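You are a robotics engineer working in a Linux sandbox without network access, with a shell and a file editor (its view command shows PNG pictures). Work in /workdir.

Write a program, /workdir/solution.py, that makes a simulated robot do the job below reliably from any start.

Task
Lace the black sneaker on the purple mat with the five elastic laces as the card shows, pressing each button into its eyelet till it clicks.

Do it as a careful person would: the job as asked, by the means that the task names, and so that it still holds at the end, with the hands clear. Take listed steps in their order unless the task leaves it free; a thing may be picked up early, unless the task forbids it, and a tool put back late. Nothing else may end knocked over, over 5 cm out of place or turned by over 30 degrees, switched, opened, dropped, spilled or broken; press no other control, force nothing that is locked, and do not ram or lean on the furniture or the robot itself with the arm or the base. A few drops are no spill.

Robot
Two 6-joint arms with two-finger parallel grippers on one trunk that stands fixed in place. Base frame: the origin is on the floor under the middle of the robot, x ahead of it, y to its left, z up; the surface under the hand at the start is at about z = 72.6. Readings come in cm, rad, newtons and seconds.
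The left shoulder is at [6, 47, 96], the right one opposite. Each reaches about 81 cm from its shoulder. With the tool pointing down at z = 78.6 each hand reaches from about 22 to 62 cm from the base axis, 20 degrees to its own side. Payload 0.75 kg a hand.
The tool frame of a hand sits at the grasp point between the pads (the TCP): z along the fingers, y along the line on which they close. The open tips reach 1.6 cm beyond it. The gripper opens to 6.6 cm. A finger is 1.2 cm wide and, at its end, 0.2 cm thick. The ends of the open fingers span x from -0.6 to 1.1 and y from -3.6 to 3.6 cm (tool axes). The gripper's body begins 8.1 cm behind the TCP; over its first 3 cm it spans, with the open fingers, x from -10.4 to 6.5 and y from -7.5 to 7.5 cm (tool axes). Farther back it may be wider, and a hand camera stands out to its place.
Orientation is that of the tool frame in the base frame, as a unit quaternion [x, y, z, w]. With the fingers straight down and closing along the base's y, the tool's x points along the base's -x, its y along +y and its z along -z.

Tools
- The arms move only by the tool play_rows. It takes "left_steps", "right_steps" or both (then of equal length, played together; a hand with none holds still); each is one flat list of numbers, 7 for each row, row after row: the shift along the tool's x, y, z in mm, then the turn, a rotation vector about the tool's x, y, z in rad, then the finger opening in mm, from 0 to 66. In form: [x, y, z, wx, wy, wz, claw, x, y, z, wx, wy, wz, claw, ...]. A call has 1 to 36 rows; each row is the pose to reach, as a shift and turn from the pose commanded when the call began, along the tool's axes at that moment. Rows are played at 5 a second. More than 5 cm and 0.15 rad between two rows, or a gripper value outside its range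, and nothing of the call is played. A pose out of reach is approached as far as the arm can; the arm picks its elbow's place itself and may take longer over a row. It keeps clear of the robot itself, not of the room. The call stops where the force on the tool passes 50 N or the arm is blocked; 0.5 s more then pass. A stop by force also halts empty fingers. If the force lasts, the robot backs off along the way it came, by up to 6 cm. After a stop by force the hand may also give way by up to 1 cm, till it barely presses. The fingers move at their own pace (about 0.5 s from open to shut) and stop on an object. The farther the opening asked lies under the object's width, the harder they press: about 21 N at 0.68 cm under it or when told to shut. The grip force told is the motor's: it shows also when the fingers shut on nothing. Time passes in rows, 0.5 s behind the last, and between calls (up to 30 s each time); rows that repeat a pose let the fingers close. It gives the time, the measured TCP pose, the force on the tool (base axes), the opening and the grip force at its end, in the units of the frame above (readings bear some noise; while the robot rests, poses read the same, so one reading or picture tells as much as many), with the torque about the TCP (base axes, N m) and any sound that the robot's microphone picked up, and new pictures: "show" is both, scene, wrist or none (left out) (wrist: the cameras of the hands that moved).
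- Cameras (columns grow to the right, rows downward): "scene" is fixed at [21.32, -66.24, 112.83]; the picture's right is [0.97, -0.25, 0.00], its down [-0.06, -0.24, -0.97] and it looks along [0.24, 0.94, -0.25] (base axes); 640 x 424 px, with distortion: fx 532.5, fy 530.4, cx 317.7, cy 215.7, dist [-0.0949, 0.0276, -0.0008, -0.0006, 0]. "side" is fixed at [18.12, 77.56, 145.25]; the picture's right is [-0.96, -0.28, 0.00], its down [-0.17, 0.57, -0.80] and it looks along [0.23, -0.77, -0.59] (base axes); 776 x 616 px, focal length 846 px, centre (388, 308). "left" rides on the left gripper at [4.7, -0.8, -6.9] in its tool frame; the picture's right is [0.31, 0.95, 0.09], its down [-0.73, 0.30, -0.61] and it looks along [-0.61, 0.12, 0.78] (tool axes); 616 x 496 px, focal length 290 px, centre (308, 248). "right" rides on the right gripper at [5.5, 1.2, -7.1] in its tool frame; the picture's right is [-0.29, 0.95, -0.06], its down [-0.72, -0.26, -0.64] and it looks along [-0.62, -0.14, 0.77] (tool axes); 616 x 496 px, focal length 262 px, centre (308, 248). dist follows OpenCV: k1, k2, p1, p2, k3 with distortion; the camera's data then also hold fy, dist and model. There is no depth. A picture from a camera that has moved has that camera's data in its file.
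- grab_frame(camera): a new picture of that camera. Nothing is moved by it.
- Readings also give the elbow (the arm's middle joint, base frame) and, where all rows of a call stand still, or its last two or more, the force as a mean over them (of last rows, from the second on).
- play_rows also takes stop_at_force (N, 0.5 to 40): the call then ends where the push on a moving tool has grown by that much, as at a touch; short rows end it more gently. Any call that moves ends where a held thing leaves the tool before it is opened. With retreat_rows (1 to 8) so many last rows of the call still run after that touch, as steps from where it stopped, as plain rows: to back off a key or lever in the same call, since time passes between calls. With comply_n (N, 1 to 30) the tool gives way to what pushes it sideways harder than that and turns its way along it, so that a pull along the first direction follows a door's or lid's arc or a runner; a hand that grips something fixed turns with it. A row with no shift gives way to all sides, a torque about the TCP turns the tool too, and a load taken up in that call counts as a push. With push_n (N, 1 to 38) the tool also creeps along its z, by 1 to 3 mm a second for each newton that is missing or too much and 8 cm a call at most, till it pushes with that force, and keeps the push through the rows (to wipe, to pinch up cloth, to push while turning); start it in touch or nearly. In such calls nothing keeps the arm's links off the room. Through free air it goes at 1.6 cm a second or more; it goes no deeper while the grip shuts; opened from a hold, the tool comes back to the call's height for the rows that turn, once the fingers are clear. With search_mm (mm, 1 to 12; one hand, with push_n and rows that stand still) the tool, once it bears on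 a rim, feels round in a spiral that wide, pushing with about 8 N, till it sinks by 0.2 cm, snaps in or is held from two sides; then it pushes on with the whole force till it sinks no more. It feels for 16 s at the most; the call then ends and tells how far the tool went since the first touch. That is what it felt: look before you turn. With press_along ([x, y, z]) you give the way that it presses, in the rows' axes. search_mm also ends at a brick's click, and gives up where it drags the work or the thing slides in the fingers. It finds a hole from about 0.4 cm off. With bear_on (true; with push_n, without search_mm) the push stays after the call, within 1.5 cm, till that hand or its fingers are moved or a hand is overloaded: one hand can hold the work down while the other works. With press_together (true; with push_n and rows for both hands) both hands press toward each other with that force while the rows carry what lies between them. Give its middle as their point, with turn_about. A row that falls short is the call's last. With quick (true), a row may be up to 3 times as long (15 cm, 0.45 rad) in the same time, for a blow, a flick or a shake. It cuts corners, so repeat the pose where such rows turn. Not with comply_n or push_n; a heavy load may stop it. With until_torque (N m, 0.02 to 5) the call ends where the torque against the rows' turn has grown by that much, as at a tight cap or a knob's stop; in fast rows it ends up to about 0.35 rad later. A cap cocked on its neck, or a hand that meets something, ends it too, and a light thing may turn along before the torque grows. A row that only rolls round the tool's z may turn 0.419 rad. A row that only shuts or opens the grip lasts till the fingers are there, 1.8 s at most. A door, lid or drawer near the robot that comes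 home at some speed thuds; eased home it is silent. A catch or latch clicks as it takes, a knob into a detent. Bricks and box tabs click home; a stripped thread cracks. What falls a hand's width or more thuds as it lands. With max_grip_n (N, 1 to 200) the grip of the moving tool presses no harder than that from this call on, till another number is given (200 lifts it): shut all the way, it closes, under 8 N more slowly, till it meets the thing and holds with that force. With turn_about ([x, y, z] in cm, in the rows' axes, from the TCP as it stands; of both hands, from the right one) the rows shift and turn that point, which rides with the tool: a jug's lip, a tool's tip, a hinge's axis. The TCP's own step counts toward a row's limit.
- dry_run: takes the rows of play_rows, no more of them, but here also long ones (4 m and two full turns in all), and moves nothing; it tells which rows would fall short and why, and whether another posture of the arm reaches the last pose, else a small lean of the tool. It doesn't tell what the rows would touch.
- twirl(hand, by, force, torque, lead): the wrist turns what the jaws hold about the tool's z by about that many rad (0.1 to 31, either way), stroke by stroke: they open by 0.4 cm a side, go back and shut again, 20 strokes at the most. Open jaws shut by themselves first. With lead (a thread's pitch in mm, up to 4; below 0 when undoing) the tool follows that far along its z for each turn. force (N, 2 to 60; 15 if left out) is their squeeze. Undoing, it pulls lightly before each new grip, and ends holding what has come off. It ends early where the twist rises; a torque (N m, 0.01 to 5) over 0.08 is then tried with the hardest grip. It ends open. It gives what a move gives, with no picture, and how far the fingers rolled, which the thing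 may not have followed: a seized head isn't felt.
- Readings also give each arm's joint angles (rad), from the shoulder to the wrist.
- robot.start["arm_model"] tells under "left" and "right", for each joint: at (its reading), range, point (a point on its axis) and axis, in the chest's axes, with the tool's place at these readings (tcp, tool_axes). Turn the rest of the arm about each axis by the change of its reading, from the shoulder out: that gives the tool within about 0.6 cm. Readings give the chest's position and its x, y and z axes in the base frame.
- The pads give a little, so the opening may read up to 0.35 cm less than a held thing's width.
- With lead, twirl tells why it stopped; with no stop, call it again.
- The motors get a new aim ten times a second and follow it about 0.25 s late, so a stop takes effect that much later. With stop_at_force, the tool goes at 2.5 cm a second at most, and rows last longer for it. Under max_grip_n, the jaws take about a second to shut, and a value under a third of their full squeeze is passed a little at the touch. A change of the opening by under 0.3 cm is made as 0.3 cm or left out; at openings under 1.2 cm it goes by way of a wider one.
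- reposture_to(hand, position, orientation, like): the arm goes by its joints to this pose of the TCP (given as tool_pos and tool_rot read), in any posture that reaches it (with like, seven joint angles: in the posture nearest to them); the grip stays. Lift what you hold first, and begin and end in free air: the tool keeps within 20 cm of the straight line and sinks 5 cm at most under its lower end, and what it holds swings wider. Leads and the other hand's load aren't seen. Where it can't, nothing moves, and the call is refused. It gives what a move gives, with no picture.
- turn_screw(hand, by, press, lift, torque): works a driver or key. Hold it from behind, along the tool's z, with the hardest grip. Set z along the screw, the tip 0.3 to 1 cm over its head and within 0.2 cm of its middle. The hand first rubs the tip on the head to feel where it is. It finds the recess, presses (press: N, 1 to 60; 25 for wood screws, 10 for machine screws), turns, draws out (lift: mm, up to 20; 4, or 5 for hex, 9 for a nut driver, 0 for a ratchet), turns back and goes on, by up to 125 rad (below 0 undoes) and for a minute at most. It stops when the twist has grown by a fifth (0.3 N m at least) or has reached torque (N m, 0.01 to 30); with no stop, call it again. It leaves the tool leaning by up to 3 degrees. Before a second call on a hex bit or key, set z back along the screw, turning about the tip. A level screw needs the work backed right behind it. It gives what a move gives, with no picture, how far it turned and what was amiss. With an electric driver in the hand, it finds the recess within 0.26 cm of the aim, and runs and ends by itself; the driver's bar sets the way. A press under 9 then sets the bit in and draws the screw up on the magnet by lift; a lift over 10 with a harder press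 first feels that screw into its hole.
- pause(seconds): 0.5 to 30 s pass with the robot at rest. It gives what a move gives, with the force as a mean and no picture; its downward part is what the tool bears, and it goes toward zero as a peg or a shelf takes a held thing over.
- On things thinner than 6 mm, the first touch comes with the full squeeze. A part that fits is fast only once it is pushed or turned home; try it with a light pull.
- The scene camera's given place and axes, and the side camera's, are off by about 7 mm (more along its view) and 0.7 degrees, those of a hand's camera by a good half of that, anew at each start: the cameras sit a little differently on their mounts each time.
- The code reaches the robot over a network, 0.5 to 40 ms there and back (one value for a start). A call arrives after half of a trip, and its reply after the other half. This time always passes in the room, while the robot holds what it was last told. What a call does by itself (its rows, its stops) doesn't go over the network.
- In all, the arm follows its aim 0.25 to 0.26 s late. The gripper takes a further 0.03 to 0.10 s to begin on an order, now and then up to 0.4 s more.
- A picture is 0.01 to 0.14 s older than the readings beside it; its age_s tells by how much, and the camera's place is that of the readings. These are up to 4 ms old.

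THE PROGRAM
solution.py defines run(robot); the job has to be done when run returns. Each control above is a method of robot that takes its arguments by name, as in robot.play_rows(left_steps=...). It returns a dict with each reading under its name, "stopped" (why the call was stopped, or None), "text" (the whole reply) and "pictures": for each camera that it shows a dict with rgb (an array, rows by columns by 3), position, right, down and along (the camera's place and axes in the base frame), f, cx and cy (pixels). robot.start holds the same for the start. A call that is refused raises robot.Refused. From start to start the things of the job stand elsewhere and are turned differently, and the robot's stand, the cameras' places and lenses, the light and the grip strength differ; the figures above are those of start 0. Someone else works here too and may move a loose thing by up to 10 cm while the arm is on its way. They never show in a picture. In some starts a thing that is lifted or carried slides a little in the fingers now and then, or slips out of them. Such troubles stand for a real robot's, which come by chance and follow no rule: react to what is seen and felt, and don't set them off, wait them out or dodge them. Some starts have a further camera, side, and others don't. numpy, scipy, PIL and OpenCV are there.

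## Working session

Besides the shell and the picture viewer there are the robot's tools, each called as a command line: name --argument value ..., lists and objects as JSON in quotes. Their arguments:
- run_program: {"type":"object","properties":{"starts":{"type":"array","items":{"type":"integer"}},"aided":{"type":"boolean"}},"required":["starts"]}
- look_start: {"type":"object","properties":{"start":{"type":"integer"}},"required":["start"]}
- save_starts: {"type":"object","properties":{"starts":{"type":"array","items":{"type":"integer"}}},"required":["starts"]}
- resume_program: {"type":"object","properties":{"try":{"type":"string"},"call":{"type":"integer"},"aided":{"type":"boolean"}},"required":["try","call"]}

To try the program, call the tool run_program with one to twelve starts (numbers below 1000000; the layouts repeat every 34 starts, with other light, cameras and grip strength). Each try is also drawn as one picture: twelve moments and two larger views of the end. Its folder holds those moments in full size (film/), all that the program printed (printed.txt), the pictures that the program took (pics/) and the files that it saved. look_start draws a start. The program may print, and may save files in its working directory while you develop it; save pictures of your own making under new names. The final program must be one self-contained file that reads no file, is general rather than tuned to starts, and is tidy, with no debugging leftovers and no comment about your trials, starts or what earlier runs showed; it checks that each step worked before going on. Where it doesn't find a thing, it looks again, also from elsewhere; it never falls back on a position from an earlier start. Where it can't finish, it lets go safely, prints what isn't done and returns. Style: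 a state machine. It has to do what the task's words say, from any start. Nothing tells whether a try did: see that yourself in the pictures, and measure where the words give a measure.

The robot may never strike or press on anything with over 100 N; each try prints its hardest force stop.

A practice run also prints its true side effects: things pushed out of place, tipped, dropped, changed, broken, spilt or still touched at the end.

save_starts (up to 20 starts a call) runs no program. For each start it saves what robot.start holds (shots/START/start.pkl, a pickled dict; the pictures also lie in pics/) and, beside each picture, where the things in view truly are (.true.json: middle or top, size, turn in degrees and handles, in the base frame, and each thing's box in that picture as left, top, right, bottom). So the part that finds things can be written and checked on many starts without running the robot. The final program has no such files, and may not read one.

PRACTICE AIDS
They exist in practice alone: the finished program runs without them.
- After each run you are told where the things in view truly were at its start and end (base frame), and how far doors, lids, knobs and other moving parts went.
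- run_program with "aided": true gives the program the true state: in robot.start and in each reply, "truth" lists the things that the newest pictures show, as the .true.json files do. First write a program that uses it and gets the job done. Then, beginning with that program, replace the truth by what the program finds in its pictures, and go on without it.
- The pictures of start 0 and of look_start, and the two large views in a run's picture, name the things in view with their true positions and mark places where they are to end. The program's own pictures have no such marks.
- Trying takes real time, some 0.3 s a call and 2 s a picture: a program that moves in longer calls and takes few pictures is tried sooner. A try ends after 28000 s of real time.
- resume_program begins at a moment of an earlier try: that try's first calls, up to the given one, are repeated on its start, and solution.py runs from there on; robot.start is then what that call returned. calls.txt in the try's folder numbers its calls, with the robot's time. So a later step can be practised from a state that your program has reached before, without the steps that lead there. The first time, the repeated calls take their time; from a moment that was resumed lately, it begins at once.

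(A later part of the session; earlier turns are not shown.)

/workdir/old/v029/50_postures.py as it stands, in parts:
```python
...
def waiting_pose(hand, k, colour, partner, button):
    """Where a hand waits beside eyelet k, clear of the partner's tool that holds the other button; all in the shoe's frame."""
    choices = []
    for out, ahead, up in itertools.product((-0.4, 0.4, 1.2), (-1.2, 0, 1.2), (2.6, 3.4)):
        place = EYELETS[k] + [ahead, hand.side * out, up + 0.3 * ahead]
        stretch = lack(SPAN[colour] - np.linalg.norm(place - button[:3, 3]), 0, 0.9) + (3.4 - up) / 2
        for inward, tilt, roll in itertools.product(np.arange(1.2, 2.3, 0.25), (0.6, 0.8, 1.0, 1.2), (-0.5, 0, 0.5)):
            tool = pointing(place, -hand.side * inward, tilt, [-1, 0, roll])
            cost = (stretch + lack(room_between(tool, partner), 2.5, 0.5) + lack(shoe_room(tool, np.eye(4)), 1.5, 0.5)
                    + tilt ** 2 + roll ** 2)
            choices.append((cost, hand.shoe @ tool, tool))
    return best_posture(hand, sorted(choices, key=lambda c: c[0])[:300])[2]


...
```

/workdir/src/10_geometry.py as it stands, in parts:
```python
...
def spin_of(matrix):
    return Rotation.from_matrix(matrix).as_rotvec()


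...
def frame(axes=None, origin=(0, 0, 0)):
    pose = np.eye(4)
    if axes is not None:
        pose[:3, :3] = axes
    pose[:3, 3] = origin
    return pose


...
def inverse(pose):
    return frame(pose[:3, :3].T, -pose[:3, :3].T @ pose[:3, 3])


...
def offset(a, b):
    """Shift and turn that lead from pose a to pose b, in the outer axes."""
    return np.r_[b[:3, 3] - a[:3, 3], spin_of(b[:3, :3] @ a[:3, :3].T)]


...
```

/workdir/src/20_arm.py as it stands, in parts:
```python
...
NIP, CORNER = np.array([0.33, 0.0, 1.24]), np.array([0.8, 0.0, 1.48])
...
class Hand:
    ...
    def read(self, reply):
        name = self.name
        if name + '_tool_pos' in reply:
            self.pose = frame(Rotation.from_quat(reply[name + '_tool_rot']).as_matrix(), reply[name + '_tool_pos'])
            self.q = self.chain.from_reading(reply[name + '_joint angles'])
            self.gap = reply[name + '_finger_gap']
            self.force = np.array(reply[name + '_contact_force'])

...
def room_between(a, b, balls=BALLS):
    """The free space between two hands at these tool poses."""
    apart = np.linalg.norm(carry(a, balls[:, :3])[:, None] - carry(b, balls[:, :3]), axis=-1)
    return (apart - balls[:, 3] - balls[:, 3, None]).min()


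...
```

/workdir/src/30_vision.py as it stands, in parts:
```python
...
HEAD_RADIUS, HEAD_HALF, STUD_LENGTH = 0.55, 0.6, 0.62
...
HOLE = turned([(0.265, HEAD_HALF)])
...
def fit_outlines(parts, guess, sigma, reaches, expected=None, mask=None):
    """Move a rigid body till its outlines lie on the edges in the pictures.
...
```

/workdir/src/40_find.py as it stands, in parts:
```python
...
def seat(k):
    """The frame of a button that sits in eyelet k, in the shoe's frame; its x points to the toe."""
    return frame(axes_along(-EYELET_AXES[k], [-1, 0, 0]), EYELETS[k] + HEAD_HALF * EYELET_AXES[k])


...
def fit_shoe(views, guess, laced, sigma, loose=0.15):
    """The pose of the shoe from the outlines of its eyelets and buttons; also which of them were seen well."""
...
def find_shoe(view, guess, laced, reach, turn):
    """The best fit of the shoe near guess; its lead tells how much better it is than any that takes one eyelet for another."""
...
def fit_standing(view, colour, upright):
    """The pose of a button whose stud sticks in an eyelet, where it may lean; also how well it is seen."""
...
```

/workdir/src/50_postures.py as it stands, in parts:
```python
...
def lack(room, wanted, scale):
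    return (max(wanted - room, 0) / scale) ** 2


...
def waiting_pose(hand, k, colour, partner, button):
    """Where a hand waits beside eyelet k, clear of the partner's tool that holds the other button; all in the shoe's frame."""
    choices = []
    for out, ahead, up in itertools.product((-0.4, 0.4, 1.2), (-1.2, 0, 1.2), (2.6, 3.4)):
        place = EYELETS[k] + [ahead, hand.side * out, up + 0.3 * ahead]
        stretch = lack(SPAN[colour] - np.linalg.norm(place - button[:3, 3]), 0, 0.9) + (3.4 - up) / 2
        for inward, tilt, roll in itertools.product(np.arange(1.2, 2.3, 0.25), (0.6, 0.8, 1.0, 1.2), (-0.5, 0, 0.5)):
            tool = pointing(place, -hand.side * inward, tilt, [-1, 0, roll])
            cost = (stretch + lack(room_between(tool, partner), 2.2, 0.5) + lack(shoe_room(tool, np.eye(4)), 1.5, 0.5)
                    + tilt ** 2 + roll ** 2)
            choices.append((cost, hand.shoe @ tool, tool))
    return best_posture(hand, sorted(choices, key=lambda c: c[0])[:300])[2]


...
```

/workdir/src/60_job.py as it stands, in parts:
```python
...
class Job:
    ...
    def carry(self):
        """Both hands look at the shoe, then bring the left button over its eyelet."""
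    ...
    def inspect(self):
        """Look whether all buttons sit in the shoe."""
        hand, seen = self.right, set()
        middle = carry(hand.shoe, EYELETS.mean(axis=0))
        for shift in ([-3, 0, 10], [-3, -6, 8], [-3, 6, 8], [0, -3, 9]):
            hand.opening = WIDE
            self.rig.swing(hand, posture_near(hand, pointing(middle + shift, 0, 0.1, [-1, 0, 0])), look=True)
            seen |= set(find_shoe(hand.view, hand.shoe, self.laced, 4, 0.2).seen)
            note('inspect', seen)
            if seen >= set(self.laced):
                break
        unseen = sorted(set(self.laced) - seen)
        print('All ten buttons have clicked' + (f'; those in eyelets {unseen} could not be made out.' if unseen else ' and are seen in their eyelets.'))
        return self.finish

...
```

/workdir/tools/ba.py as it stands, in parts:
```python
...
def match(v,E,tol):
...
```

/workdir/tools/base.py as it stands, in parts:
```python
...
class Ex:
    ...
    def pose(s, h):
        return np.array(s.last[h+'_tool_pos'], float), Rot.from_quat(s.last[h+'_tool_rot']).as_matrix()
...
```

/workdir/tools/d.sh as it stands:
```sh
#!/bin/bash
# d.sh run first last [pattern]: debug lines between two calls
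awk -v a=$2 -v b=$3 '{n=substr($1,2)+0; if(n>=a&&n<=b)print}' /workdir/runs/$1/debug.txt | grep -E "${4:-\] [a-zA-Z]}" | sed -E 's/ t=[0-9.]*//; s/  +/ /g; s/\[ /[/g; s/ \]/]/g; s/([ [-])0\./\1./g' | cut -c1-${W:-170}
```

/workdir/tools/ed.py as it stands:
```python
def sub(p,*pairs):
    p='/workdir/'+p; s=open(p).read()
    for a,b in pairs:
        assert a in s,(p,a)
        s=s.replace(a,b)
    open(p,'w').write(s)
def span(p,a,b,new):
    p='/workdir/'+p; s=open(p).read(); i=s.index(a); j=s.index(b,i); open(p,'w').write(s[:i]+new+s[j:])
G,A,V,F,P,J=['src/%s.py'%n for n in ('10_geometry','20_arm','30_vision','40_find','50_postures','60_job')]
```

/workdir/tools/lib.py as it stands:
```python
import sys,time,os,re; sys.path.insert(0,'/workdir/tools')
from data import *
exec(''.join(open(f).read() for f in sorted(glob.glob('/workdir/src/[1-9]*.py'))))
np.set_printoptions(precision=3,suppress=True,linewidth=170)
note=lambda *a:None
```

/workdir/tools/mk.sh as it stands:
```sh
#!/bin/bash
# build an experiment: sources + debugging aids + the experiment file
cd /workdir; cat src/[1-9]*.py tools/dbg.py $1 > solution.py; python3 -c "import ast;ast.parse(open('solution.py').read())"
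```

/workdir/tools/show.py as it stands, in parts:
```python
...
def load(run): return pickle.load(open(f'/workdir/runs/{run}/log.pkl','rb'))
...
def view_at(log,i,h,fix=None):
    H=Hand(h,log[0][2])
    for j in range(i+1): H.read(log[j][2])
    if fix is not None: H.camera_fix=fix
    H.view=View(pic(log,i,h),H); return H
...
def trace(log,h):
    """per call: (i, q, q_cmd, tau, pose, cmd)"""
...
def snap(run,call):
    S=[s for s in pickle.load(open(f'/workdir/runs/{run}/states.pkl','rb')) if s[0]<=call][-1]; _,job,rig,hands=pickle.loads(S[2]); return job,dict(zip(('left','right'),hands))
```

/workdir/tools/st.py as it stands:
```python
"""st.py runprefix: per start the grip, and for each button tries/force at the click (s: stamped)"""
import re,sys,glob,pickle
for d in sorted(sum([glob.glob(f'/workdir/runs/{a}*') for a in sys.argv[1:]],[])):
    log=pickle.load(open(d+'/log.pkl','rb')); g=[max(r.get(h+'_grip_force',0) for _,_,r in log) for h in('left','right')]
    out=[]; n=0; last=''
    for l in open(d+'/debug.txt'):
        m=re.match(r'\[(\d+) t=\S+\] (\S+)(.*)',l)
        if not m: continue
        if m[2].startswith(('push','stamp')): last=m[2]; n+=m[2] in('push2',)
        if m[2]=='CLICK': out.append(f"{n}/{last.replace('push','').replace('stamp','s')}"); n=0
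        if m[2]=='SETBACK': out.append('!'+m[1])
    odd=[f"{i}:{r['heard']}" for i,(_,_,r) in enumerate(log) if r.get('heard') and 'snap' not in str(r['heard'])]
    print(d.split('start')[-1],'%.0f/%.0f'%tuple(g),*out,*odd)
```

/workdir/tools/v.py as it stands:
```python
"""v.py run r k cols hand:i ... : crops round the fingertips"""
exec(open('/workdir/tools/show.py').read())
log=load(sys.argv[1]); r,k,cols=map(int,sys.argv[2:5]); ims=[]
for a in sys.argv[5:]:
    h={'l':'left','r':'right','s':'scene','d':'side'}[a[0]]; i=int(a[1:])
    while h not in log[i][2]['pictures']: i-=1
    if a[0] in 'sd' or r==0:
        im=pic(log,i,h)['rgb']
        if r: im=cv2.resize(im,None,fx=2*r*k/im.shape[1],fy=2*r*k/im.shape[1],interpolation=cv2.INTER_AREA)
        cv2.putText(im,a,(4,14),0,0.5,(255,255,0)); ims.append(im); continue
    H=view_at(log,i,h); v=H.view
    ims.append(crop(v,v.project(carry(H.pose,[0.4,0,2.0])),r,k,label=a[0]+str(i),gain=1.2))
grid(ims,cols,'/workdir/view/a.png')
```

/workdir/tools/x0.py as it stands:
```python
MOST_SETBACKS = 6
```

```bash
cd /workdir && cat > /tmp/t.py <<'EOF'
exec(open('/workdir/tools/show.py').read())
A=np.zeros((10,6,6)); B=np.zeros((10,6)); N=np.zeros(10)
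for d in sorted(glob.glob('/workdir/runs/03[12]*')):
    run=d.split('/')[-1]
    log=load(run); S=pickle.load(open(f'/workdir/runs/{run}/states.pkl','rb'))
    calls=[s[0] for s in S if s[1]=='press'][:2]
    for i in calls:
      job,H=snap(run,i)
      for h in log[i][2]['pictures']:
        v=view_at(log,i,h,H[h]['camera_fix']).view; f=fit_shoe([v],H[h]['shoe'],job['laced'],[.5]*3+[.05]*3,0)
        if len(f.seen)<6: continue
        for k in f.seen:
            if k in job['laced']: continue
            P=f.pose@seat(k)@frame(None,[0,0,HEAD_HALF])
            g=fit_outlines([(v,'hole',HOLE-[0,0,HEAD_HALF])],P,[.3,.3,.3,.1,.1,.01],(2,2,1.5))
            e=inverse(P)@g.pose
            if g.support[0]>0.7 and g.counts[0]>10: A[k]+=g.information; B[k]+=g.information@np.r_[e[:3,3],spin_of(e[:3,:3])]; N[k]+=1
for k in range(10): print(k,N[k],np.linalg.solve(A[k]+1e-6*np.eye(6),B[k]))
# stud end at the click
T=[[] for _ in range(10)]
for d in sorted(glob.glob('/workdir/runs/03[12]*')+glob.glob('/workdir/runs/029*')):
    last=None
    for l in open(d+'/debug.txt'):
        m=re.match(r'\[(\d+) t=\S+\] (\S+)(.*)',l)
        if not m: continue
        if m[2].startswith('push'): last=[float(x) for x in re.findall(r'\[([-\d. e]*)\]',m[3])[0].split()]
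        if m[2]=='CLICK' and 'stamp' not in m[3]: T[int(m[3].split()[0])].append(last+[int(m[3].split()[1])>0])
for k in range(10): print(k,len(T[k]),np.mean(T[k],axis=0).round(2),np.std(T[k],axis=0)[:3].round(2))
EOF
python3 /tmp/t.py
```

```text
0 10.0 [-0.006 -0.001 -0.005  0.009  0.04   0.   ]
1 25.0 [ 0.     0.     0.008 -0.051  0.012  0.   ]
2 30.0 [ 0.002 -0.004  0.003 -0.008  0.009  0.   ]
3 30.0 [ 0.014 -0.017 -0.01   0.01   0.004  0.   ]
4 22.0 [ 0.009 -0.008 -0.005 -0.     0.02  -0.   ]
5 7.0 [-0.003 -0.002  0.003  0.019  0.032  0.   ]
6 22.0 [-0.001 -0.     0.007 -0.01   0.037 -0.   ]
7 27.0 [ 0.002  0.002  0.    -0.018  0.016 -0.   ]
8 29.0 [ 0.016  0.017 -0.011  0.011 -0.027 -0.   ]
9 16.0 [ 0.005  0.002 -0.    -0.042  0.044  0.   ]
0 34 [0.03 0.02 0.61 0.12] [0.1  0.04 0.1 ]
1 33 [0.04 0.01 0.61 0.09] [0.05 0.04 0.07]
2 34 [0.02 0.   0.63 0.03] [0.07 0.03 0.07]
3 33 [-0.    0.01  0.66  0.09] [0.05 0.04 0.07]
4 36 [-0.01  0.01  0.62  0.11] [0.05 0.05 0.09]
5 32 [ 0.1  -0.    0.56  0.06] [0.07 0.04 0.09]
6 32 [-0.01 -0.02  0.63  0.12] [0.06 0.03 0.09]
7 34 [-0.01 -0.02  0.67  0.09] [0.08 0.05 0.08]
8 32 [-0.02  0.01  0.63  0.09] [0.08 0.07 0.07]
9 29 [-0.01 -0.03  0.66  0.28] [0.08 0.04 0.07]
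```

```bash
cd /workdir && cat > /tmp/e.py <<'EOF'
exec(open('/workdir/tools/ed.py').read())
sub(P,("lack(room_between(tool, partner), 2.2, 0.5)","lack(room_between(tool, partner), 2.5, 0.5)"))
sub(J,("""            seen |= set(find_shoe(hand.view, hand.shoe, self.laced, 4, 0.2).seen)
""","""            shoe = find_shoe(hand.view, hand.shoe, self.laced, 4, 0.2).pose
            for k, colour in self.laced.items():
                button, sight = fit_standing(hand.view, colour, shoe @ seat(k))
                if sight > 0.6 and np.linalg.norm(offset(button, shoe @ seat(k))[:3]) < 0.2:
                    seen.add(k)
"""))
EOF
python3 /tmp/e.py; tools/mk.sh tools/x0.py; python3 tools/mock.py 1 | tail -2; mkdir -p old/v033; cp src/* old/v033/
```

```text
All ten buttons have clicked and are seen in their eyelets.
1 calls 213 t 454 sat [4, 8, 3, 9, 2, 6, 1, 7, 0, 5] room 2.2 1.0 stretch 1.40 cpu 46
```

run_program --starts '[118,119,120,121,122,123,124,125,126,127,135,171]'

```text
start 118: the program ran to its end; ended at 559 s after 276 calls; force stops 0; side effects: none; picture: runs/033_start118/film.png
truly, at the start (base frame, cm): white elastic lace middle [38.3, 6.5, 74.9]; white lace button middle [38.2, 8.5, 74.7], turned -88.0 degrees; white lace button middle [38.3, 4.4, 74.7], turned -88.0 degrees; orange elastic lace middle [31.3, 6.2, 74.9]; orange lace button middle [31.2, 8.8, 74.7], turned -88.0 degrees; orange lace button middle [31.4, 3.6, 74.7], turned -88.0 degrees; orange elastic lace middle [41.8, 6.6, 74.9]; orange lace button middle [41.7, 9.1, 74.7], turned -88.0 degrees; orange lace button middle [41.9, 4.0, 74.7], turned -88.0 degrees; blue elastic lace middle [45.3, 6.7, 74.8]; blue lace button middle [45.2, 9.4, 74.7],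 turned -88.0 degrees; blue lace button middle [45.4, 4.0, 74.7], turned -88.0 degrees; blue elastic lace middle [34.8, 6.3, 74.8]; blue lace button middle [34.7, 9.0, 74.7], turned -88.0 degrees; blue lace button middle [34.9, 3.6, 74.7], turned -88.0 degrees; lasted sneaker middle [44.0, -9.2, 78.1], turned -178.0 degrees
truly, at the end (base frame, cm): white elastic lace middle [38.7, -9.9, 80.4]; white lace button middle [38.7, -7.8, 80.3], turned -98.0 degrees; white lace button middle [38.9, -11.9, 80.3], turned -37.0 degrees; orange elastic lace middle [41.6, -9.6, 81.3]; orange lace button middle [42.4, -7.3, 81.5], turned -67.0 degrees; orange lace button middle [40.8, -12.0, 80.9], turned -5.0 degrees; orange elastic lace middle [41.5, -9.8, 81.4]; orange lace button middle [40.5, -7.5, 80.9], turned -90.0 degrees; orange lace button middle [42.6, -12.1, 81.4], turned 4.0 degrees; blue elastic lace middle [45.3, -9.7, 82.4]; blue lace button middle [44.3, -7.2, 81.9], turned -63.0 degrees; blue lace button middle [46.4, -12.1, 82.2], turned -35.0 degrees; blue elastic lace middle [45.4, -9.5, 82.2]; blue lace button middle [46.3, -6.9, 82.4], turned -57.0 degrees; blue lace button middle [44.5, -12.1, 81.9], turned 68.0 degrees; yellow duster middle [40.6, -32.6, 72.9], its own corners [[54.1, -44.9, 72.9], [53.1, -19.2, 72.9], [27.2, -20.3, 72.9], [28.4, -45.9, 72.9]], 99% lying open
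All ten buttons have clicked and are seen in their eyelets.

start 119: the program ran to its end; ended at 620 s after 261 calls; force stops 0; side effects: none; picture: runs/033_start119/film.png
truly, at the start (base frame, cm): white elastic lace middle [34.8, 17.9, 75.9]; white lace button middle [34.6, 20.0, 75.7], turned -83.0 degrees; white lace button middle [35.1, 15.8, 75.7], turned -83.0 degrees; orange elastic lace middle [27.9, 17.0, 75.9]; orange lace button middle [27.6, 19.6, 75.7], turned -83.0 degrees; orange lace button middle [28.2, 14.5, 75.7], turned -83.0 degrees; orange elastic lace middle [38.3, 18.4, 75.9]; orange lace button middle [38.0, 20.9, 75.7], turned -83.0 degrees; orange lace button middle [38.6, 15.8, 75.7], turned -83.0 degrees; blue elastic lace middle [41.8, 18.8, 75.9]; blue lace button middle [41.4, 21.5, 75.7], turned -83.0 degrees; blue lace button middle [42.1, 16.1, 75.7], turned -83.0 degrees; blue elastic lace middle [31.3, 17.5, 75.9]; blue lace button middle [31.0, 20.2, 75.7], turned -83.0 degrees; blue lace button middle [31.7, 14.8, 75.7], turned -83.0 degrees; lasted sneaker middle [42.8, 2.3, 79.1], turned -172.0 degrees
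truly, at the end (base frame, cm): white elastic lace middle [37.6, 1.2, 81.4]; white lace button middle [37.3, 3.2, 81.3], turned -85.0 degrees; white lace button middle [37.9, -0.8, 81.3], turned -9.0 degrees; orange elastic lace middle [40.4, 1.7, 82.3]; orange lace button middle [41.0, 4.2, 82.5], turned -159.0 degrees; orange lace button middle [39.9, -0.7, 81.8], turned -164.0 degrees; orange elastic lace middle [40.3, 1.5, 82.4]; orange lace button middle [39.1, 3.7, 81.8], turned -76.0 degrees; orange lace button middle [41.7, -0.6, 82.4], turned -64.0 degrees; blue elastic lace middle [44.1, 2.1, 83.4]; blue lace button middle [42.8, 4.5, 82.9], turned -72.0 degrees; blue lace button middle [45.5, -0.2, 83.3], turned -7.0 degrees; blue elastic lace middle [44.1, 2.3, 83.2]; blue lace button middle [44.8, 4.9, 83.4], turned -47.0 degrees; blue lace button middle [43.5, -0.4, 82.9], turned 23.0 degrees; lace block middle [34.5, 18.4, 74.6], turned -84.0 degrees
All ten buttons have clicked and are seen in their eyelets.

start 120: the program ran to its end; ended at 561 s after 253 calls; force stops 0; side effects: none; picture: runs/033_start120/film.png
truly, at the start (base frame, cm): white elastic lace middle [52.4, 10.0, 75.4]; white lace button middle [52.6, 12.1, 75.2], turned -96.0 degrees; white lace button middle [52.1, 7.9, 75.2], turned -96.0 degrees; orange elastic lace middle [45.4, 10.8, 75.4]; orange lace button middle [45.7, 13.3, 75.2], turned -96.0 degrees; orange lace button middle [45.1, 8.3, 75.2], turned -96.0 degrees; orange elastic lace middle [55.8, 9.6, 75.4]; orange lace button middle [56.1, 12.2, 75.2], turned -96.0 degrees; orange lace button middle [55.6, 7.1, 75.2], turned -96.0 degrees; blue elastic lace middle [59.3, 9.2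, 75.4]; blue lace button middle [59.6, 11.9, 75.2], turned -96.0 degrees; blue lace button middle [59.0, 6.5, 75.2], turned -96.0 degrees; blue elastic lace middle [48.9, 10.4, 75.4]; blue lace button middle [49.2, 13.1, 75.2], turned -96.0 degrees; blue lace button middle [48.6, 7.7, 75.2], turned -96.0 degrees; lasted sneaker middle [39.5, -6.3, 78.7], turned 179.0 degrees
truly, at the end (base frame, cm): white elastic lace middle [34.1, -6.5, 81.0]; white lace button middle [34.1, -4.4, 80.8], turned -80.0 degrees; white lace button middle [34.1, -8.5, 80.9], turned 4.0 degrees; orange elastic lace middle [37.0, -6.4, 81.8]; orange lace button middle [37.9, -4.1, 81.9], turned -86.0 degrees; orange lace button middle [36.0, -8.7, 81.4], turned 11.0 degrees; orange elastic lace middle [36.8, -6.6, 81.9]; orange lace button middle [36.0, -4.2, 81.3], turned -77.0 degrees; orange lace button middle [37.8, -8.9, 81.9], turned 1.0 degrees; blue elastic lace middle [40.6, -6.6, 82.9]; blue lace button middle [39.8, -4.1, 82.5], turned -71.0 degrees; blue lace button middle [41.6, -9.1, 82.8], turned 20.0 degrees; blue elastic lace middle [40.7, -6.5, 82.8]; blue lace button middle [41.8, -4.0, 82.9], turned -47.0 degrees; blue lace button middle [39.7, -9.0, 82.4], turned 67.0 degrees; yellow duster middle [35.1, -29.0, 73.4], its own corners [[47.8, -42.2, 73.5], [48.4, -16.4, 73.5], [22.5, -15.9, 73.5], [22.0, -41.5, 73.5]], 99% lying open
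All ten buttons have clicked and are seen in their eyelets.

start 121: the program ran to its end; ended at 646 s after 308 calls; force stops 0; side effects: none; picture: runs/033_start121/film.png
truly, at the start (base frame, cm): white elastic lace middle [42.6, 6.8, 74.1]; white lace button middle [41.7, 8.7, 73.9], turned -66.0 degrees; white lace button middle [43.5, 4.9, 73.9], turned -66.0 degrees; orange elastic lace middle [36.2, 3.9, 74.1]; orange lace button middle [35.2, 6.2, 73.9], turned -66.0 degrees; orange lace button middle [37.3, 1.6, 73.9], turned -66.0 degrees; orange elastic lace middle [45.8, 8.2, 74.1]; orange lace button middle [44.7, 10.5, 73.9], turned -66.0 degrees; orange lace button middle [46.8, 5.9, 73.9], turned -66.0 degrees; blue elastic lace middle [49.0, 9.7, 74.1]; blue lace button middle [47.9, 12.1, 73.9], turned -66.0 degrees; blue lace button middle [50.1, 7.2, 73.9], turned -66.0 degrees; blue elastic lace middle [39.4, 5.3, 74.1]; blue lace button middle [38.3, 7.8, 73.9], turned -66.0 degrees; blue lace button middle [40.5, 2.9, 73.9], turned -66.0 degrees; lasted sneaker middle [46.6, -10.0, 77.3], turned -168.0 degrees
truly, at the end (base frame, cm): white elastic lace middle [41.4, -11.5, 79.6]; white lace button middle [41.0, -9.5, 79.5], turned -85.0 degrees; white lace button middle [42.0, -13.5, 79.5], turned -13.0 degrees; orange elastic lace middle [44.2, -10.8, 80.4]; orange lace button middle [44.6, -8.3, 80.6], turned -62.0 degrees; orange lace button middle [43.8, -13.2, 80.0], turned -10.0 degrees; orange elastic lace middle [44.1, -11.0, 80.6]; orange lace button middle [42.7, -8.9, 80.1], turned -81.0 degrees; orange lace button middle [45.6, -13.0, 80.6], turned -170.0 degrees; blue elastic lace middle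 [47.9, -10.2, 81.6]; blue lace button middle [46.4, -7.9, 81.1], turned -50.0 degrees; blue lace button middle [49.4, -12.4, 81.6], turned 49.0 degrees; blue elastic lace middle [47.9, -10.0, 81.4]; blue lace button middle [48.3, -7.3, 81.6], turned -12.0 degrees; blue lace button middle [47.4, -12.7, 81.1], turned 81.0 degrees; lasted sneaker middle [46.9, -10.3, 77.3], turned -168.0 degrees
All ten buttons have clicked and are seen in their eyelets.

start 122: the program ran to its end; ended at 677 s after 324 calls; force stops 0; side effects: none; picture: runs/033_start122/film.png
truly, at the start (base frame, cm): white elastic lace middle [39.2, 15.6, 75.6]; white lace button middle [39.0, 17.7, 75.4], turned -85.0 degrees; white lace button middle [39.3, 13.5, 75.4], turned -85.0 degrees; orange elastic lace middle [32.2, 15.0, 75.6]; orange lace button middle [32.0, 17.6, 75.4], turned -85.0 degrees; orange lace button middle [32.4, 12.5, 75.4], turned -85.0 degrees; orange elastic lace middle [42.7, 15.9, 75.6]; orange lace button middle [42.4, 18.4, 75.4], turned -85.0 degrees; orange lace button middle [42.9, 13.3, 75.4], turned -85.0 degrees; blue elastic lace middle [46.1, 16.2, 75.6]; blue lace button middle [45.9, 18.9, 75.4], turned -85.0 degrees; blue lace button middle [46.4, 13.5, 75.4], turned -85.0 degrees; blue elastic lace middle [35.7, 15.3, 75.6]; blue lace button middle [35.4, 18.0, 75.4], turned -85.0 degrees; blue lace button middle [35.9, 12.6, 75.4], turned -85.0 degrees; lasted sneaker middle [43.1, -1.6, 78.9], turned -174.0 degrees
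truly, at the end (base frame, cm): white elastic lace middle [38.1, -2.5, 81.1]; white lace button middle [37.9, -0.5, 81.0], turned -83.0 degrees; white lace button middle [38.3, -4.5, 81.0], turned -84.0 degrees; orange elastic lace middle [40.9, -2.1, 82.0]; orange lace button middle [41.6, 0.3, 82.1], turned -107.0 degrees; orange lace button middle [40.3, -4.5, 81.6], turned -108.0 degrees; orange elastic lace middle [40.9, -2.3, 82.1]; orange lace button middle [39.7, 0.0, 81.5], turned -83.0 degrees; orange lace button middle [42.1, -4.5, 82.1], turned -49.0 degrees; blue elastic lace middle [44.6, -1.9, 83.1]; blue lace button middle [43.5, 0.5, 82.7], turned -62.0 degrees; blue lace button middle [45.9, -4.3, 83.1], turned -54.0 degrees; blue elastic lace middle [44.7, -1.8, 83.0]; blue lace button middle [45.4, 0.9, 83.1], turned -41.0 degrees; blue lace button middle [43.9, -4.4, 82.6], turned -4.0 degrees; yellow duster middle [39.4, -27.7, 73.6], its own corners [[53.5, -39.3, 73.7], [51.2, -13.6, 73.6], [25.3, -16.1, 73.6], [27.9, -41.6, 73.6]], 99% lying open
All ten buttons have clicked and are seen in their eyelets.

start 123: the program ran to its end; ended at 624 s after 322 calls; force stops 0; side effects: none; picture: runs/033_start123/film.png
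truly, at the start (base frame, cm): white elastic lace middle [47.5, 4.0, 75.4]; white lace button middle [47.1, 6.1, 75.2], turned -79.0 degrees; white lace button middle [47.9, 2.0, 75.2], turned -79.0 degrees; orange elastic lace middle [40.6, 2.7, 75.4]; orange lace button middle [40.1, 5.3, 75.2], turned -79.0 degrees; orange lace button middle [41.1, 0.2, 75.2], turned -79.0 degrees; orange elastic lace middle [50.9, 4.7, 75.4]; orange lace button middle [50.4, 7.2, 75.2], turned -79.0 degrees; orange lace button middle [51.4, 2.2, 75.2], turned -79.0 degrees; blue elastic lace middle [54.4, 5.3, 75.4]; blue lace button middle [53.9, 8.0, 75.2], turned -79.0 degrees; blue lace button middle [54.9, 2.7, 75.2], turned -79.0 degrees; blue elastic lace middle [44.0, 3.4, 75.4]; blue lace button middle [43.5, 6.1, 75.2], turned -79.0 degrees; blue lace button middle [44.5, 0.7, 75.2], turned -79.0 degrees; lasted sneaker middle [46.7, -14.5, 78.6], turned -172.0 degrees
truly, at the end (base frame, cm): white elastic lace middle [41.6, -15.6, 81.0]; white lace button middle [41.3, -13.6, 80.8], turned -100.0 degrees; white lace button middle [42.0, -17.6, 80.9], turned -23.0 degrees; orange elastic lace middle [44.4, -15.1, 81.8]; orange lace button middle [45.0, -12.7, 81.9], turned -91.0 degrees; orange lace button middle [43.9, -17.6, 81.4], turned -13.0 degrees; orange elastic lace middle [44.3, -15.3, 81.9]; orange lace button middle [43.1, -13.1, 81.3], turned -99.0 degrees; orange lace button middle [45.7, -17.4, 81.9], turned -16.0 degrees; blue elastic lace middle [48.1, -14.7, 82.9]; blue lace button middle [46.8, -12.3, 82.5], turned -67.0 degrees; blue lace button middle [49.5, -17.1, 82.9], turned 11.0 degrees; blue elastic lace middle [48.2, -14.6, 82.8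]; blue lace button middle [48.7, -11.9, 83.0], turned -55.0 degrees; blue lace button middle [47.5, -17.2, 82.4], turned 34.0 degrees; lasted sneaker middle [47.1, -14.8, 78.6], turned -171.0 degrees
All ten buttons have clicked and are seen in their eyelets.

start 124: the program ran to its end; ended at 595 s after 290 calls; force stops 0; side effects: none; picture: runs/033_start124/film.png
truly, at the start (base frame, cm): white elastic lace middle [36.1, 11.1, 75.9]; white lace button middle [36.4, 13.1, 75.6], turned -99.0 degrees; white lace button middle [35.8, 9.0, 75.6], turned -99.0 degrees; orange elastic lace middle [29.2, 12.1, 75.8]; orange lace button middle [29.6, 14.7, 75.6], turned -99.0 degrees; orange lace button middle [28.8, 9.6, 75.6], turned -99.0 degrees; orange elastic lace middle [39.5, 10.5, 75.8]; orange lace button middle [39.9, 13.0, 75.6], turned -99.0 degrees; orange lace button middle [39.1, 8.0, 75.6], turned -99.0 degrees; blue elastic lace middle [43.0, 10.0, 75.8]; blue lace button middle [43.4, 12.7, 75.6], turned -99.0 degrees; blue lace button middle [42.6, 7.3, 75.6], turned -99.0 degrees; blue elastic lace middle [32.6, 11.6, 75.8]; blue lace button middle [33.0, 14.3, 75.6], turned -99.0 degrees; blue lace button middle [32.2, 8.9, 75.6], turned -99.0 degrees; lasted sneaker middle [43.5, -7.3, 79.1], turned 176.0 degrees
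truly, at the end (base frame, cm): white elastic lace middle [38.2, -12.0, 81.3]; white lace button middle [37.6, -10.1, 81.3], turned -77.0 degrees; white lace button middle [38.9, -13.9, 81.2], turned 127.0 degrees; orange elastic lace middle [40.9, -11.0, 82.2]; orange lace button middle [41.1, -8.5, 82.4], turned 10.0 degrees; orange lace button middle [40.8, -13.5, 81.8], turned 70.0 degrees; orange elastic lace middle [40.9, -11.2, 82.4]; orange lace button middle [39.3, -9.2, 81.9], turned -68.0 degrees; orange lace button middle [42.6, -13.1, 82.4], turned 27.0 degrees; blue elastic lace middle [44.5, -10.0, 83.4]; blue lace button middle [42.8, -7.9, 82.9], turned -58.0 degrees; blue lace button middle [46.3, -12.1, 83.2], turned 62.0 degrees; blue elastic lace middle [44.5, -9.9, 83.2]; blue lace button middle [44.7, -7.1, 83.3], turned -46.0 degrees; blue lace button middle [44.4, -12.6, 82.9], turned 120.0 degrees; yellow duster middle [32.8, -30.7, 73.9], its own corners [[44.7, -44.5, 73.9], [46.8, -18.9, 73.9], [20.9, -16.8, 73.9], [19.0, -42.4, 73.9]], 99% lying open
All ten buttons have clicked and are seen in their eyelets.

start 125: the program ran to its end; ended at 614 s after 283 calls; force stops 0; side effects: none; picture: runs/033_start125/film.png
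truly, at the start (base frame, cm): white elastic lace middle [40.8, 14.2, 74.9]; white lace button middle [40.7, 16.3, 74.7], turned -87.0 degrees; white lace button middle [40.9, 12.1, 74.7], turned -87.0 degrees; orange elastic lace middle [33.8, 13.9, 74.9]; orange lace button middle [33.7, 16.4, 74.7], turned -87.0 degrees; orange lace button middle [33.9, 11.3, 74.7], turned -87.0 degrees; orange elastic lace middle [44.3, 14.4, 74.9]; orange lace button middle [44.1, 16.9, 74.7], turned -87.0 degrees; orange lace button middle [44.4, 11.8, 74.7], turned -87.0 degrees; blue elastic lace middle [47.8, 14.6, 74.9]; blue lace button middle [47.6, 17.3, 74.7], turned -87.0 degrees; blue lace button middle [47.9, 11.8, 74.7], turned -87.0 degrees; blue elastic lace middle [37.3, 14.0, 74.9]; blue lace button middle [37.1, 16.8, 74.7], turned -87.0 degrees; blue lace button middle [37.4, 11.3, 74.7], turned -87.0 degrees; lasted sneaker middle [44.6, -1.6, 78.2], turned -172.0 degrees
truly, at the end (base frame, cm): white elastic lace middle [39.3, -2.7, 80.4]; white lace button middle [39.1, -0.6, 80.3], turned -77.0 degrees; white lace button middle [39.6, -4.7, 80.3], turned 73.0 degrees; orange elastic lace middle [42.1, -2.2, 81.3]; orange lace button middle [42.8, 0.2, 81.4], turned -79.0 degrees; orange lace button middle [41.6, -4.6, 80.9], turned 28.0 degrees; orange elastic lace middle [42.0, -2.4, 81.4]; orange lace button middle [40.9, -0.1, 80.9], turned -80.0 degrees; orange lace button middle [43.4, -4.5, 81.4], turned 38.0 degrees; blue elastic lace middle [45.8, -1.9, 82.4]; blue lace button middle [44.6, 0.6, 82.0], turned -57.0 degrees; blue lace button middle [47.2, -4.2, 82.3], turned 90.0 degrees; blue elastic lace middle [45.9, -1.7, 82.3]; blue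 lace button middle [46.5, 1.0, 82.4], turned -35.0 degrees; blue lace button middle [45.2, -4.3, 81.9], turned 120.0 degrees; yellow duster middle [39.1, -27.0, 72.9], its own corners [[53.2, -38.7, 73.0], [51.0, -13.1, 73.0], [25.2, -15.3, 73.0], [27.5, -40.9, 73.0]], 99% lying open
carry: the shoe is not where it was
All ten buttons have clicked and are seen in their eyelets.

start 126: the program ran to its end; ended at 674 s after 333 calls; force stops 0; side effects: none; picture: runs/033_start126/film.png
truly, at the start (base frame, cm): white elastic lace middle [34.1, 9.4, 75.7]; white lace button middle [34.3, 11.5, 75.4], turned -93.0 degrees; white lace button middle [34.0, 7.4, 75.4], turned -93.0 degrees; orange elastic lace middle [27.2, 9.9, 75.6]; orange lace button middle [27.3, 12.4, 75.4], turned -93.0 degrees; orange lace button middle [27.0, 7.3, 75.4], turned -93.0 degrees; orange elastic lace middle [37.6, 9.2, 75.6]; orange lace button middle [37.8, 11.8, 75.4], turned -93.0 degrees; orange lace button middle [37.5, 6.7, 75.4], turned -93.0 degrees; blue elastic lace middle [41.1, 9.0, 75.6]; blue lace button middle [41.3, 11.7, 75.4], turned -93.0 degrees; blue lace button middle [41.0, 6.3, 75.4], turned -93.0 degrees; blue elastic lace middle [30.7, 9.7, 75.6]; blue lace button middle [30.8, 12.4, 75.4], turned -93.0 degrees; blue lace button middle [30.5, 6.9, 75.4], turned -93.0 degrees; lace block middle [34.1, 9.4, 74.4], turned -93.0 degrees
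truly, at the end (base frame, cm): white elastic lace middle [35.5, -8.1, 81.2]; white lace button middle [35.7, -6.0, 81.0], turned -105.0 degrees; white lace button middle [35.5, -10.1, 81.1], turned 176.0 degrees; orange elastic lace middle [38.4, -8.1, 82.0]; orange lace button middle [39.5, -5.8, 82.2], turned 8.0 degrees; orange lace button middle [37.4, -10.4, 81.6], turned 35.0 degrees; orange elastic lace middle [38.3, -8.3, 82.2]; orange lace button middle [37.5, -5.9, 81.6], turned -7.0 degrees; orange lace button middle [39.2, -10.6, 82.1], turned 53.0 degrees; blue elastic lace middle [42.1, -8.4, 83.2]; blue lace button middle [41.3, -5.8, 82.7], turned -74.0 degrees; blue lace button middle [43.0, -11.0, 83.0], turned 80.0 degrees; blue elastic lace middle [42.2, -8.3, 83.1]; blue lace button middle [43.3, -5.8, 83.2], turned -65.0 degrees; blue lace button middle [41.1, -10.8, 82.6], turned 109.0 degrees; yellow duster middle [32.9, -32.2, 73.7], its own corners [[45.3, -45.6, 73.7], [46.5, -19.9, 73.7], [20.6, -18.7, 73.7], [19.5, -44.4, 73.7]], 99% lying open
All ten buttons have clicked and are seen in their eyelets.

start 127: the program ran to its end; ended at 281 s after 138 calls; force stops 0; side effects: none; picture: runs/033_start127/film.png
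truly, at the start (base frame, cm): white elastic lace middle [42.1, 15.9, 75.3]; white lace button middle [41.7, 18.0, 75.1], turned -80.0 degrees; white lace button middle [42.5, 13.8, 75.1], turned -80.0 degrees; orange elastic lace middle [35.2, 14.7, 75.3]; orange lace button middle [34.7, 17.2, 75.1], turned -80.0 degrees; orange lace button middle [35.7, 12.1, 75.1], turned -80.0 degrees; orange elastic lace middle [45.5, 16.5, 75.3]; orange lace button middle [45.1, 19.0, 75.1], turned -80.0 degrees; orange lace button middle [46.0, 14.0, 75.1], turned -80.0 degrees; blue elastic lace middle [49.0, 17.1, 75.3]; blue lace button middle [48.5, 19.8, 75.1], turned -80.0 degrees; blue lace button middle [49.5, 14.5, 75.1], turned -80.0 degrees; blue elastic lace middle [38.6, 15.3, 75.3]; blue lace button middle [38.2, 18.0, 75.1], turned -80.0 degrees; blue lace button middle [39.1, 12.6, 75.1], turned -80.0 degrees; lasted sneaker middle [42.3, 0.5, 78.6], turned -170.0 degrees
truly, at the end (base frame, cm): white elastic lace middle [42.1, 16.0, 75.3]; white lace button middle [41.8, 18.0, 75.1], turned -80.0 degrees; white lace button middle [42.5, 13.9, 75.1], turned -80.0 degrees; orange elastic lace middle [35.2, 14.8, 75.3]; orange lace button middle [34.8, 17.3, 75.1], turned -80.0 degrees; orange lace button middle [35.7, 12.3, 75.1], turned -80.0 degrees; orange elastic lace middle [45.6, 16.6, 75.3]; orange lace button middle [45.2, 19.1, 75.1], turned -80.0 degrees; orange lace button middle [46.0, 14.0, 75.1], turned -80.0 degrees; blue elastic lace middle [43.1, 0.3, 82.8]; blue lace button middle [42.2, 2.7, 82.4], turned -57.0 degrees; blue lace button middle [44.1, -2.4, 82.5], turned 10.0 degrees; blue elastic lace middle [43.5, 0.4, 82.7];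 blue lace button middle [44.1, 3.1, 82.8], turned -48.0 degrees; blue lace button middle [43.0, -2.3, 82.3], turned 82.0 degrees; lace block middle [42.1, 16.0, 74.0], turned -80.0 degrees
stamp: the button does not click
stamp: the button has come out of its eyelet
Not done: the blue lace from left eyelet 4 to right eyelet 5, counted from the toe.
Not done: the orange lace from left eyelet 3 to right eyelet 2, counted from the toe.
Not done: the orange lace from left eyelet 2 to right eyelet 3, counted from the toe.
Not done: the white lace from left eyelet 1 to right eyelet 1, counted from the toe.

start 135: the program ran to its end; ended at 581 s after 284 calls; force stops 0; side effects: none; picture: runs/033_start135/film.png
truly, at the start (base frame, cm): white elastic lace middle [50.0, 11.2, 74.7]; white lace button middle [50.2, 13.2, 74.5], turned -96.0 degrees; white lace button middle [49.8, 9.1, 74.5], turned -96.0 degrees; orange elastic lace middle [43.0, 11.9, 74.7]; orange lace button middle [43.3, 14.4, 74.5], turned -96.0 degrees; orange lace button middle [42.7, 9.3, 74.5], turned -96.0 degrees; orange elastic lace middle [53.4, 10.8, 74.7]; orange lace button middle [53.7, 13.3, 74.5], turned -96.0 degrees; orange lace button middle [53.2, 8.3, 74.5], turned -96.0 degrees; blue elastic lace middle [56.9, 10.4, 74.7]; blue lace button middle [57.2, 13.1, 74.5], turned -96.0 degrees; blue lace button middle [56.7, 7.7, 74.5], turned -96.0 degrees; blue elastic lace middle [46.5, 11.5, 74.7]; blue lace button middle [46.8, 14.2, 74.5], turned -96.0 degrees; blue lace button middle [46.2, 8.8, 74.5], turned -96.0 degrees; lasted sneaker middle [43.5, -5.5, 77.9], turned 177.0 degrees
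truly, at the end (base frame, cm): white elastic lace middle [38.1, -5.6, 80.2]; white lace button middle [38.2, -3.5, 80.1], turned -84.0 degrees; white lace button middle [38.0, -7.6, 80.1], turned 58.0 degrees; orange elastic lace middle [40.9, -5.6, 81.0]; orange lace button middle [42.0, -3.3, 81.2], turned -100.0 degrees; orange lace button middle [40.0, -7.9, 80.7], turned 60.0 degrees; orange elastic lace middle [40.8, -5.8, 81.2]; orange lace button middle [40.1, -3.4, 80.6], turned -82.0 degrees; orange lace button middle [41.7, -8.1, 81.2], turned 6.0 degrees; blue elastic lace middle [44.6, -6.0, 82.2]; blue lace button middle [43.9, -3.4, 81.8], turned -55.0 degrees; blue lace button middle [45.6, -8.5, 82.1], turned 31.0 degrees; blue elastic lace middle [44.7, -5.8, 82.1]; blue lace button middle [45.9, -3.3, 82.2], turned -50.0 degrees; blue lace button middle [43.6, -8.3, 81.7], turned 63.0 degrees; yellow duster middle [34.8, -30.0, 72.7], its own corners [[47.2, -43.5, 72.7], [48.4, -17.8, 72.7], [22.5, -16.6, 72.7], [21.5, -42.3, 72.7]], 99% lying open
All ten buttons have clicked and are seen in their eyelets.

start 171: the program ran to its end; ended at 574 s after 274 calls; force stops 0; side effects: none; picture: runs/033_start171/film.png
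truly, at the start (base frame, cm): white elastic lace middle [51.6, 9.8, 74.2]; white lace button middle [51.9, 11.9, 74.0], turned -99.0 degrees; white lace button middle [51.3, 7.7, 74.0], turned -99.0 degrees; orange elastic lace middle [44.7, 10.9, 74.2]; orange lace button middle [45.0, 13.4, 74.0], turned -99.0 degrees; orange lace button middle [44.3, 8.3, 74.0], turned -99.0 degrees; orange elastic lace middle [55.0, 9.3, 74.2]; orange lace button middle [55.4, 11.8, 74.0], turned -99.0 degrees; orange lace button middle [54.7, 6.8, 74.0], turned -99.0 degrees; blue elastic lace middle [58.5, 8.8, 74.2]; blue lace button middle [58.9, 11.4, 74.0], turned -99.0 degrees; blue lace button middle [58.1, 6.1, 74.0], turned -99.0 degrees; blue elastic lace middle [48.1, 10.3, 74.2]; blue lace button middle [48.5, 13.0, 74.0], turned -99.0 degrees; blue lace button middle [47.7, 7.7, 74.0], turned -99.0 degrees; lasted sneaker middle [41.0, -5.9, 77.5], turned 174.0 degrees
truly, at the end (base frame, cm): white elastic lace middle [35.6, -6.2, 79.8]; white lace button middle [35.8, -4.2, 79.6], turned -81.0 degrees; white lace button middle [35.5, -8.3, 79.6], turned 6.0 degrees; orange elastic lace middle [38.4, -6.3, 80.6]; orange lace button middle [39.6, -4.1, 80.8], turned -91.0 degrees; orange lace button middle [37.4, -8.6, 80.1], turned 56.0 degrees; orange elastic lace middle [38.3, -6.6, 80.7]; orange lace button middle [37.7, -4.1, 80.2], turned -86.0 degrees; orange lace button middle [39.2, -8.9, 80.8], turned 5.0 degrees; blue elastic lace middle [42.1, -6.9, 81.7]; blue lace button middle [41.5, -4.2, 81.3], turned -46.0 degrees; blue lace button middle [43.0, -9.4, 81.7], turned 23.0 degrees; blue elastic lace middle [42.2, -6.7, 81.6]; blue lace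 button middle [43.4, -4.2, 81.7], turned -45.0 degrees; blue lace button middle [41.0, -9.1, 81.2], turned 71.0 degrees; yellow duster middle [32.4, -30.6, 72.2], its own corners [[44.2, -44.6, 72.2], [46.4, -18.9, 72.2], [20.6, -16.7, 72.2], [18.5, -42.3, 72.2]], 99% lying open
All ten buttons have clicked and are seen in their eyelets.
```

```bash
cd /workdir && python3 tools/st.py 033; W=130 tools/d.sh 033_start127 96 130 '\] (STATE|push|stamp|lift|over|touch|SETB|help|steady|CLICK)|held'
```

```text
118 24/24 1/14 1/26 1/18 2/30 1/18 1/22 1/18 1/26 1/22 1/18
119 34/34 1/10 1/14 1/10 1/14 1/10 1/10 1/10 1/10 1/10 1/10
120 34/34 1/10 1/14 1/10 2/10 1/10 1/14 1/10 1/10 1/10 1/10
121 34/34 1/10 1/10 1/14 1/18 1/10 1/14 3/10 1/14 2/14 1/10
122 34/34 2/14 1/26 1/22 2/30 1/22 1/14 1/22 1/22 1/22 2/22
123 34/34 1/18 2/30 1/22 2/34 1/26 1/18 1/22 2/26 2/26 1/18
124 34/34 1/14 3/34 1/14 1/18 1/14 1/14 1/10 1/30 3/14 1/14
125 34/34 1/14 1/18 1/14 1/14 1/14 2/10 1/10 1/14 !248 1/10 1/10
126 34/34 1/22 3/22 1/30 2/26 1/22 1/26 1/26 1/30 1/22 1/18
127 34/34 1/22 1/30 1/22 !121 !122
135 26/26 1/14 3/22 1/14 2/18 1/18 1/18 1/14 1/18 1/18 1/10
171 22/22 1/18 1/26 1/14 1/14 1/14 1/14 1/14 1/14 1/18 2/s14
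[96] touch [.07 .07] [.23 .01 -.17]
[97] push2 [-.07 -.1 -.09] [-8.8 -6.8 4.7] .225 .581
[98] push6 [-.02 -.09 -.] [-4.9 -8.9 7.1] .249 .573
[99] push10 [-.19 -.1 .15] [-7.9 -10. 12.4] .249 .544
[100] push14 [-.11 -.1 .22] [-6.9 -12.9 12.4] .202 .52
[101] push18 [-.14 -.07 .29] [-7.8 -14.2 15.7] .226 .504
[102] push22 [-.19 -.05 .34] [-6.1 -13.2 18.5] .226 .541
[103] push26 [-.16 -.08 .34] [-2. -9.6 18.5] .226 .572
[104] push30 [-.17 -.08 .35] [-5.9 -14.2 21.9] .249 .544
[105] push34 [-.19 -.03 .42] [-3.6 -15.3 22.5] .249 .54
[106] push38 [-.2 -.05 .46] [-2.7 -15.1 25.1] .226 .541
[107] push42 [-.15 -.04 .53] [-4.1 -17.4 28.4] .202 .547
[108] lift 1 .033 [13.8 12.5 -8.2]
[109] lift 2.5 .138 [12.2 12.7 -7.8]
[109] STATE stamp
[112] over [.02 .61 -1.28] [.06 -.14 -.89]
[113] over [-.13 -.08 -1.07] [.09 -.11 -.88]
[114] over [-.29 -.39 -.57] [.1 -.09 -.87]
[115] touch [-.02 -.17] [.12 -.2 -.32]
[116] touch [-.46 -.76] [-.27 -.81 -.45]
[117] touch [-.17 -.02] [-.13 -.03 -.1]
[118] touch [.12 -.03] [.14 -.04 -.03]
[119] stamp2 [.36 .64 -.14] [-7.3 -7.2 4.3] [.08 -.18 .2]
[120] stamp4 [.36 .64 -.14] [-6.3 -6.5 4.8] [.09 -.86 .66]
[121] SETBACK the button does not click
[121] STATE recover
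[121] STATE stamp
[122] SETBACK the button has come out of its eyelet
[122] STATE recover
```

```bash
cd /workdir && W=130 tools/d.sh 033_start127 86 96 '\] (STATE|push|stamp|lift|over|touch|SETB|help|steady|CLICK)|held'; python3 tools/v.py 033_start127 70 2 6 r96 r99 r103 r107 r109 r111 r114 r115 r116 r117 r118 r119 r120 r121 r122 r123; python3 - <<'EOF'
exec(open('/workdir/tools/show.py').read())
log=load('033_start127')
for i,q,qc,tau,pose,cmd in trace(log,'right'):
    if 106<=i<=120: print(i,q.round(3),(qc-q).round(3),carry(pose,CORNER).round(2))
EOF
```

```text
[86] push14 [-.02 -.04 .24] [-6.6 6.7 17.] .29 .457
[87] push18 [-.02 -.05 .3] [-8.8 12.7 19.2] .267 .459
[88] push22 [-.01 -.06 .6] [-3.2 3.4 19.8] .267 .441
[88] CLICK 3 0
[88] STATE let_go
[88] help 1.511 1.511
[88] STATE steady
[89] steady [-10.3 13.7 12.9]
[89] STATE turn_in
[90] held right .96 [.36 .04 1.22] 21.305 [.81 .04 2.36] .557
[91] held right .96 [.4 . 1.26] 21.305 [.84 . 2.4] .527
[91] STATE press
[92] held right .96 [.36 . 1.22] 21.305 [.81 . 2.36] .518
[93] held right .96 [.38 -.03 1.24] 21.305 [.82 -.03 2.38] .521
[94] touch [-.05 -.13] [.18 -.21 -.25]
[95] touch [-.01 .18] [.24 .09 -.28]
[96] touch [.07 .07] [.23 .01 -.17]
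106 [ 0.705  0.625  1.747  1.78   0.426 -1.372] [ 0.032  0.072  0.013 -0.017 -0.001 -0.006] [44.13 -2.87 82.13]
107 [ 0.705  0.627  1.747  1.78   0.428 -1.36 ] [ 0.033  0.08   0.011 -0.03   0.004  0.002] [44.07 -2.83 82.08]
108 [ 0.703  0.623  1.751  1.789  0.431 -1.365] [-0.003 -0.041  0.002 -0.018 -0.002  0.013] [44.05 -2.9  82.15]
109 [ 0.702  0.62   1.754  1.787  0.431 -1.361] [-0.004 -0.046  0.001 -0.006  0.003  0.004] [44.03 -2.98 82.24]
110 [ 0.7    0.618  1.759  1.796  0.435 -1.36 ] [-0.005 -0.03   0.001 -0.016 -0.002  0.003] [44.02 -3.04 82.26]
111 [ 0.698  0.616  1.759  1.792  0.438 -1.356] [-0.004 -0.024  0.005 -0.003 -0.004 -0.001] [44.02 -3.12 82.34]
112 [ 0.675  0.562  1.784  1.735  0.464 -1.311] [-0.004 -0.029  0.008  0.011 -0.002 -0.012] [44.15 -3.93 84.5 ]
113 [ 0.667  0.572  1.787  1.744  0.469 -1.326] [-0.005  0.009  0.005 -0.013 -0.002  0.004] [44.3  -4.33 83.9 ]
114 [ 0.67   0.585  1.777  1.744  0.459 -1.326] [ 0.003  0.011 -0.006  0.009 -0.015 -0.01 ] [44.48 -4.24 83.38]
115 [ 0.681  0.586  1.777  1.752  0.449 -1.328] [ 0.001  0.014 -0.006 -0.003 -0.009  0.001] [44.14 -3.88 83.25]
116 [ 0.682  0.588  1.77   1.735  0.447 -1.309] [ 0.003  0.014 -0.007  0.017 -0.013 -0.019] [44.24 -3.75 83.3 ]
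117 [ 0.698  0.588  1.758  1.731  0.436 -1.286] [ 0.003 -0.011 -0.002  0.009 -0.009 -0.015] [43.95 -3.01 83.59]
118 [ 0.698  0.588  1.758  1.709  0.443 -1.264] [-0.002 -0.009 -0.     0.004 -0.002 -0.008] [43.69 -3.   83.49]
119 [ 0.7    0.597  1.756  1.719  0.443 -1.274] [ 0.002  0.01  -0.007 -0.004 -0.013 -0.002] [43.75 -2.96 83.23]
120 [ 0.698  0.611  1.752  1.719  0.431 -1.279] [-0.002  0.009 -0.004  0.002 -0.015 -0.005] [43.92 -3.16 82.47]
```

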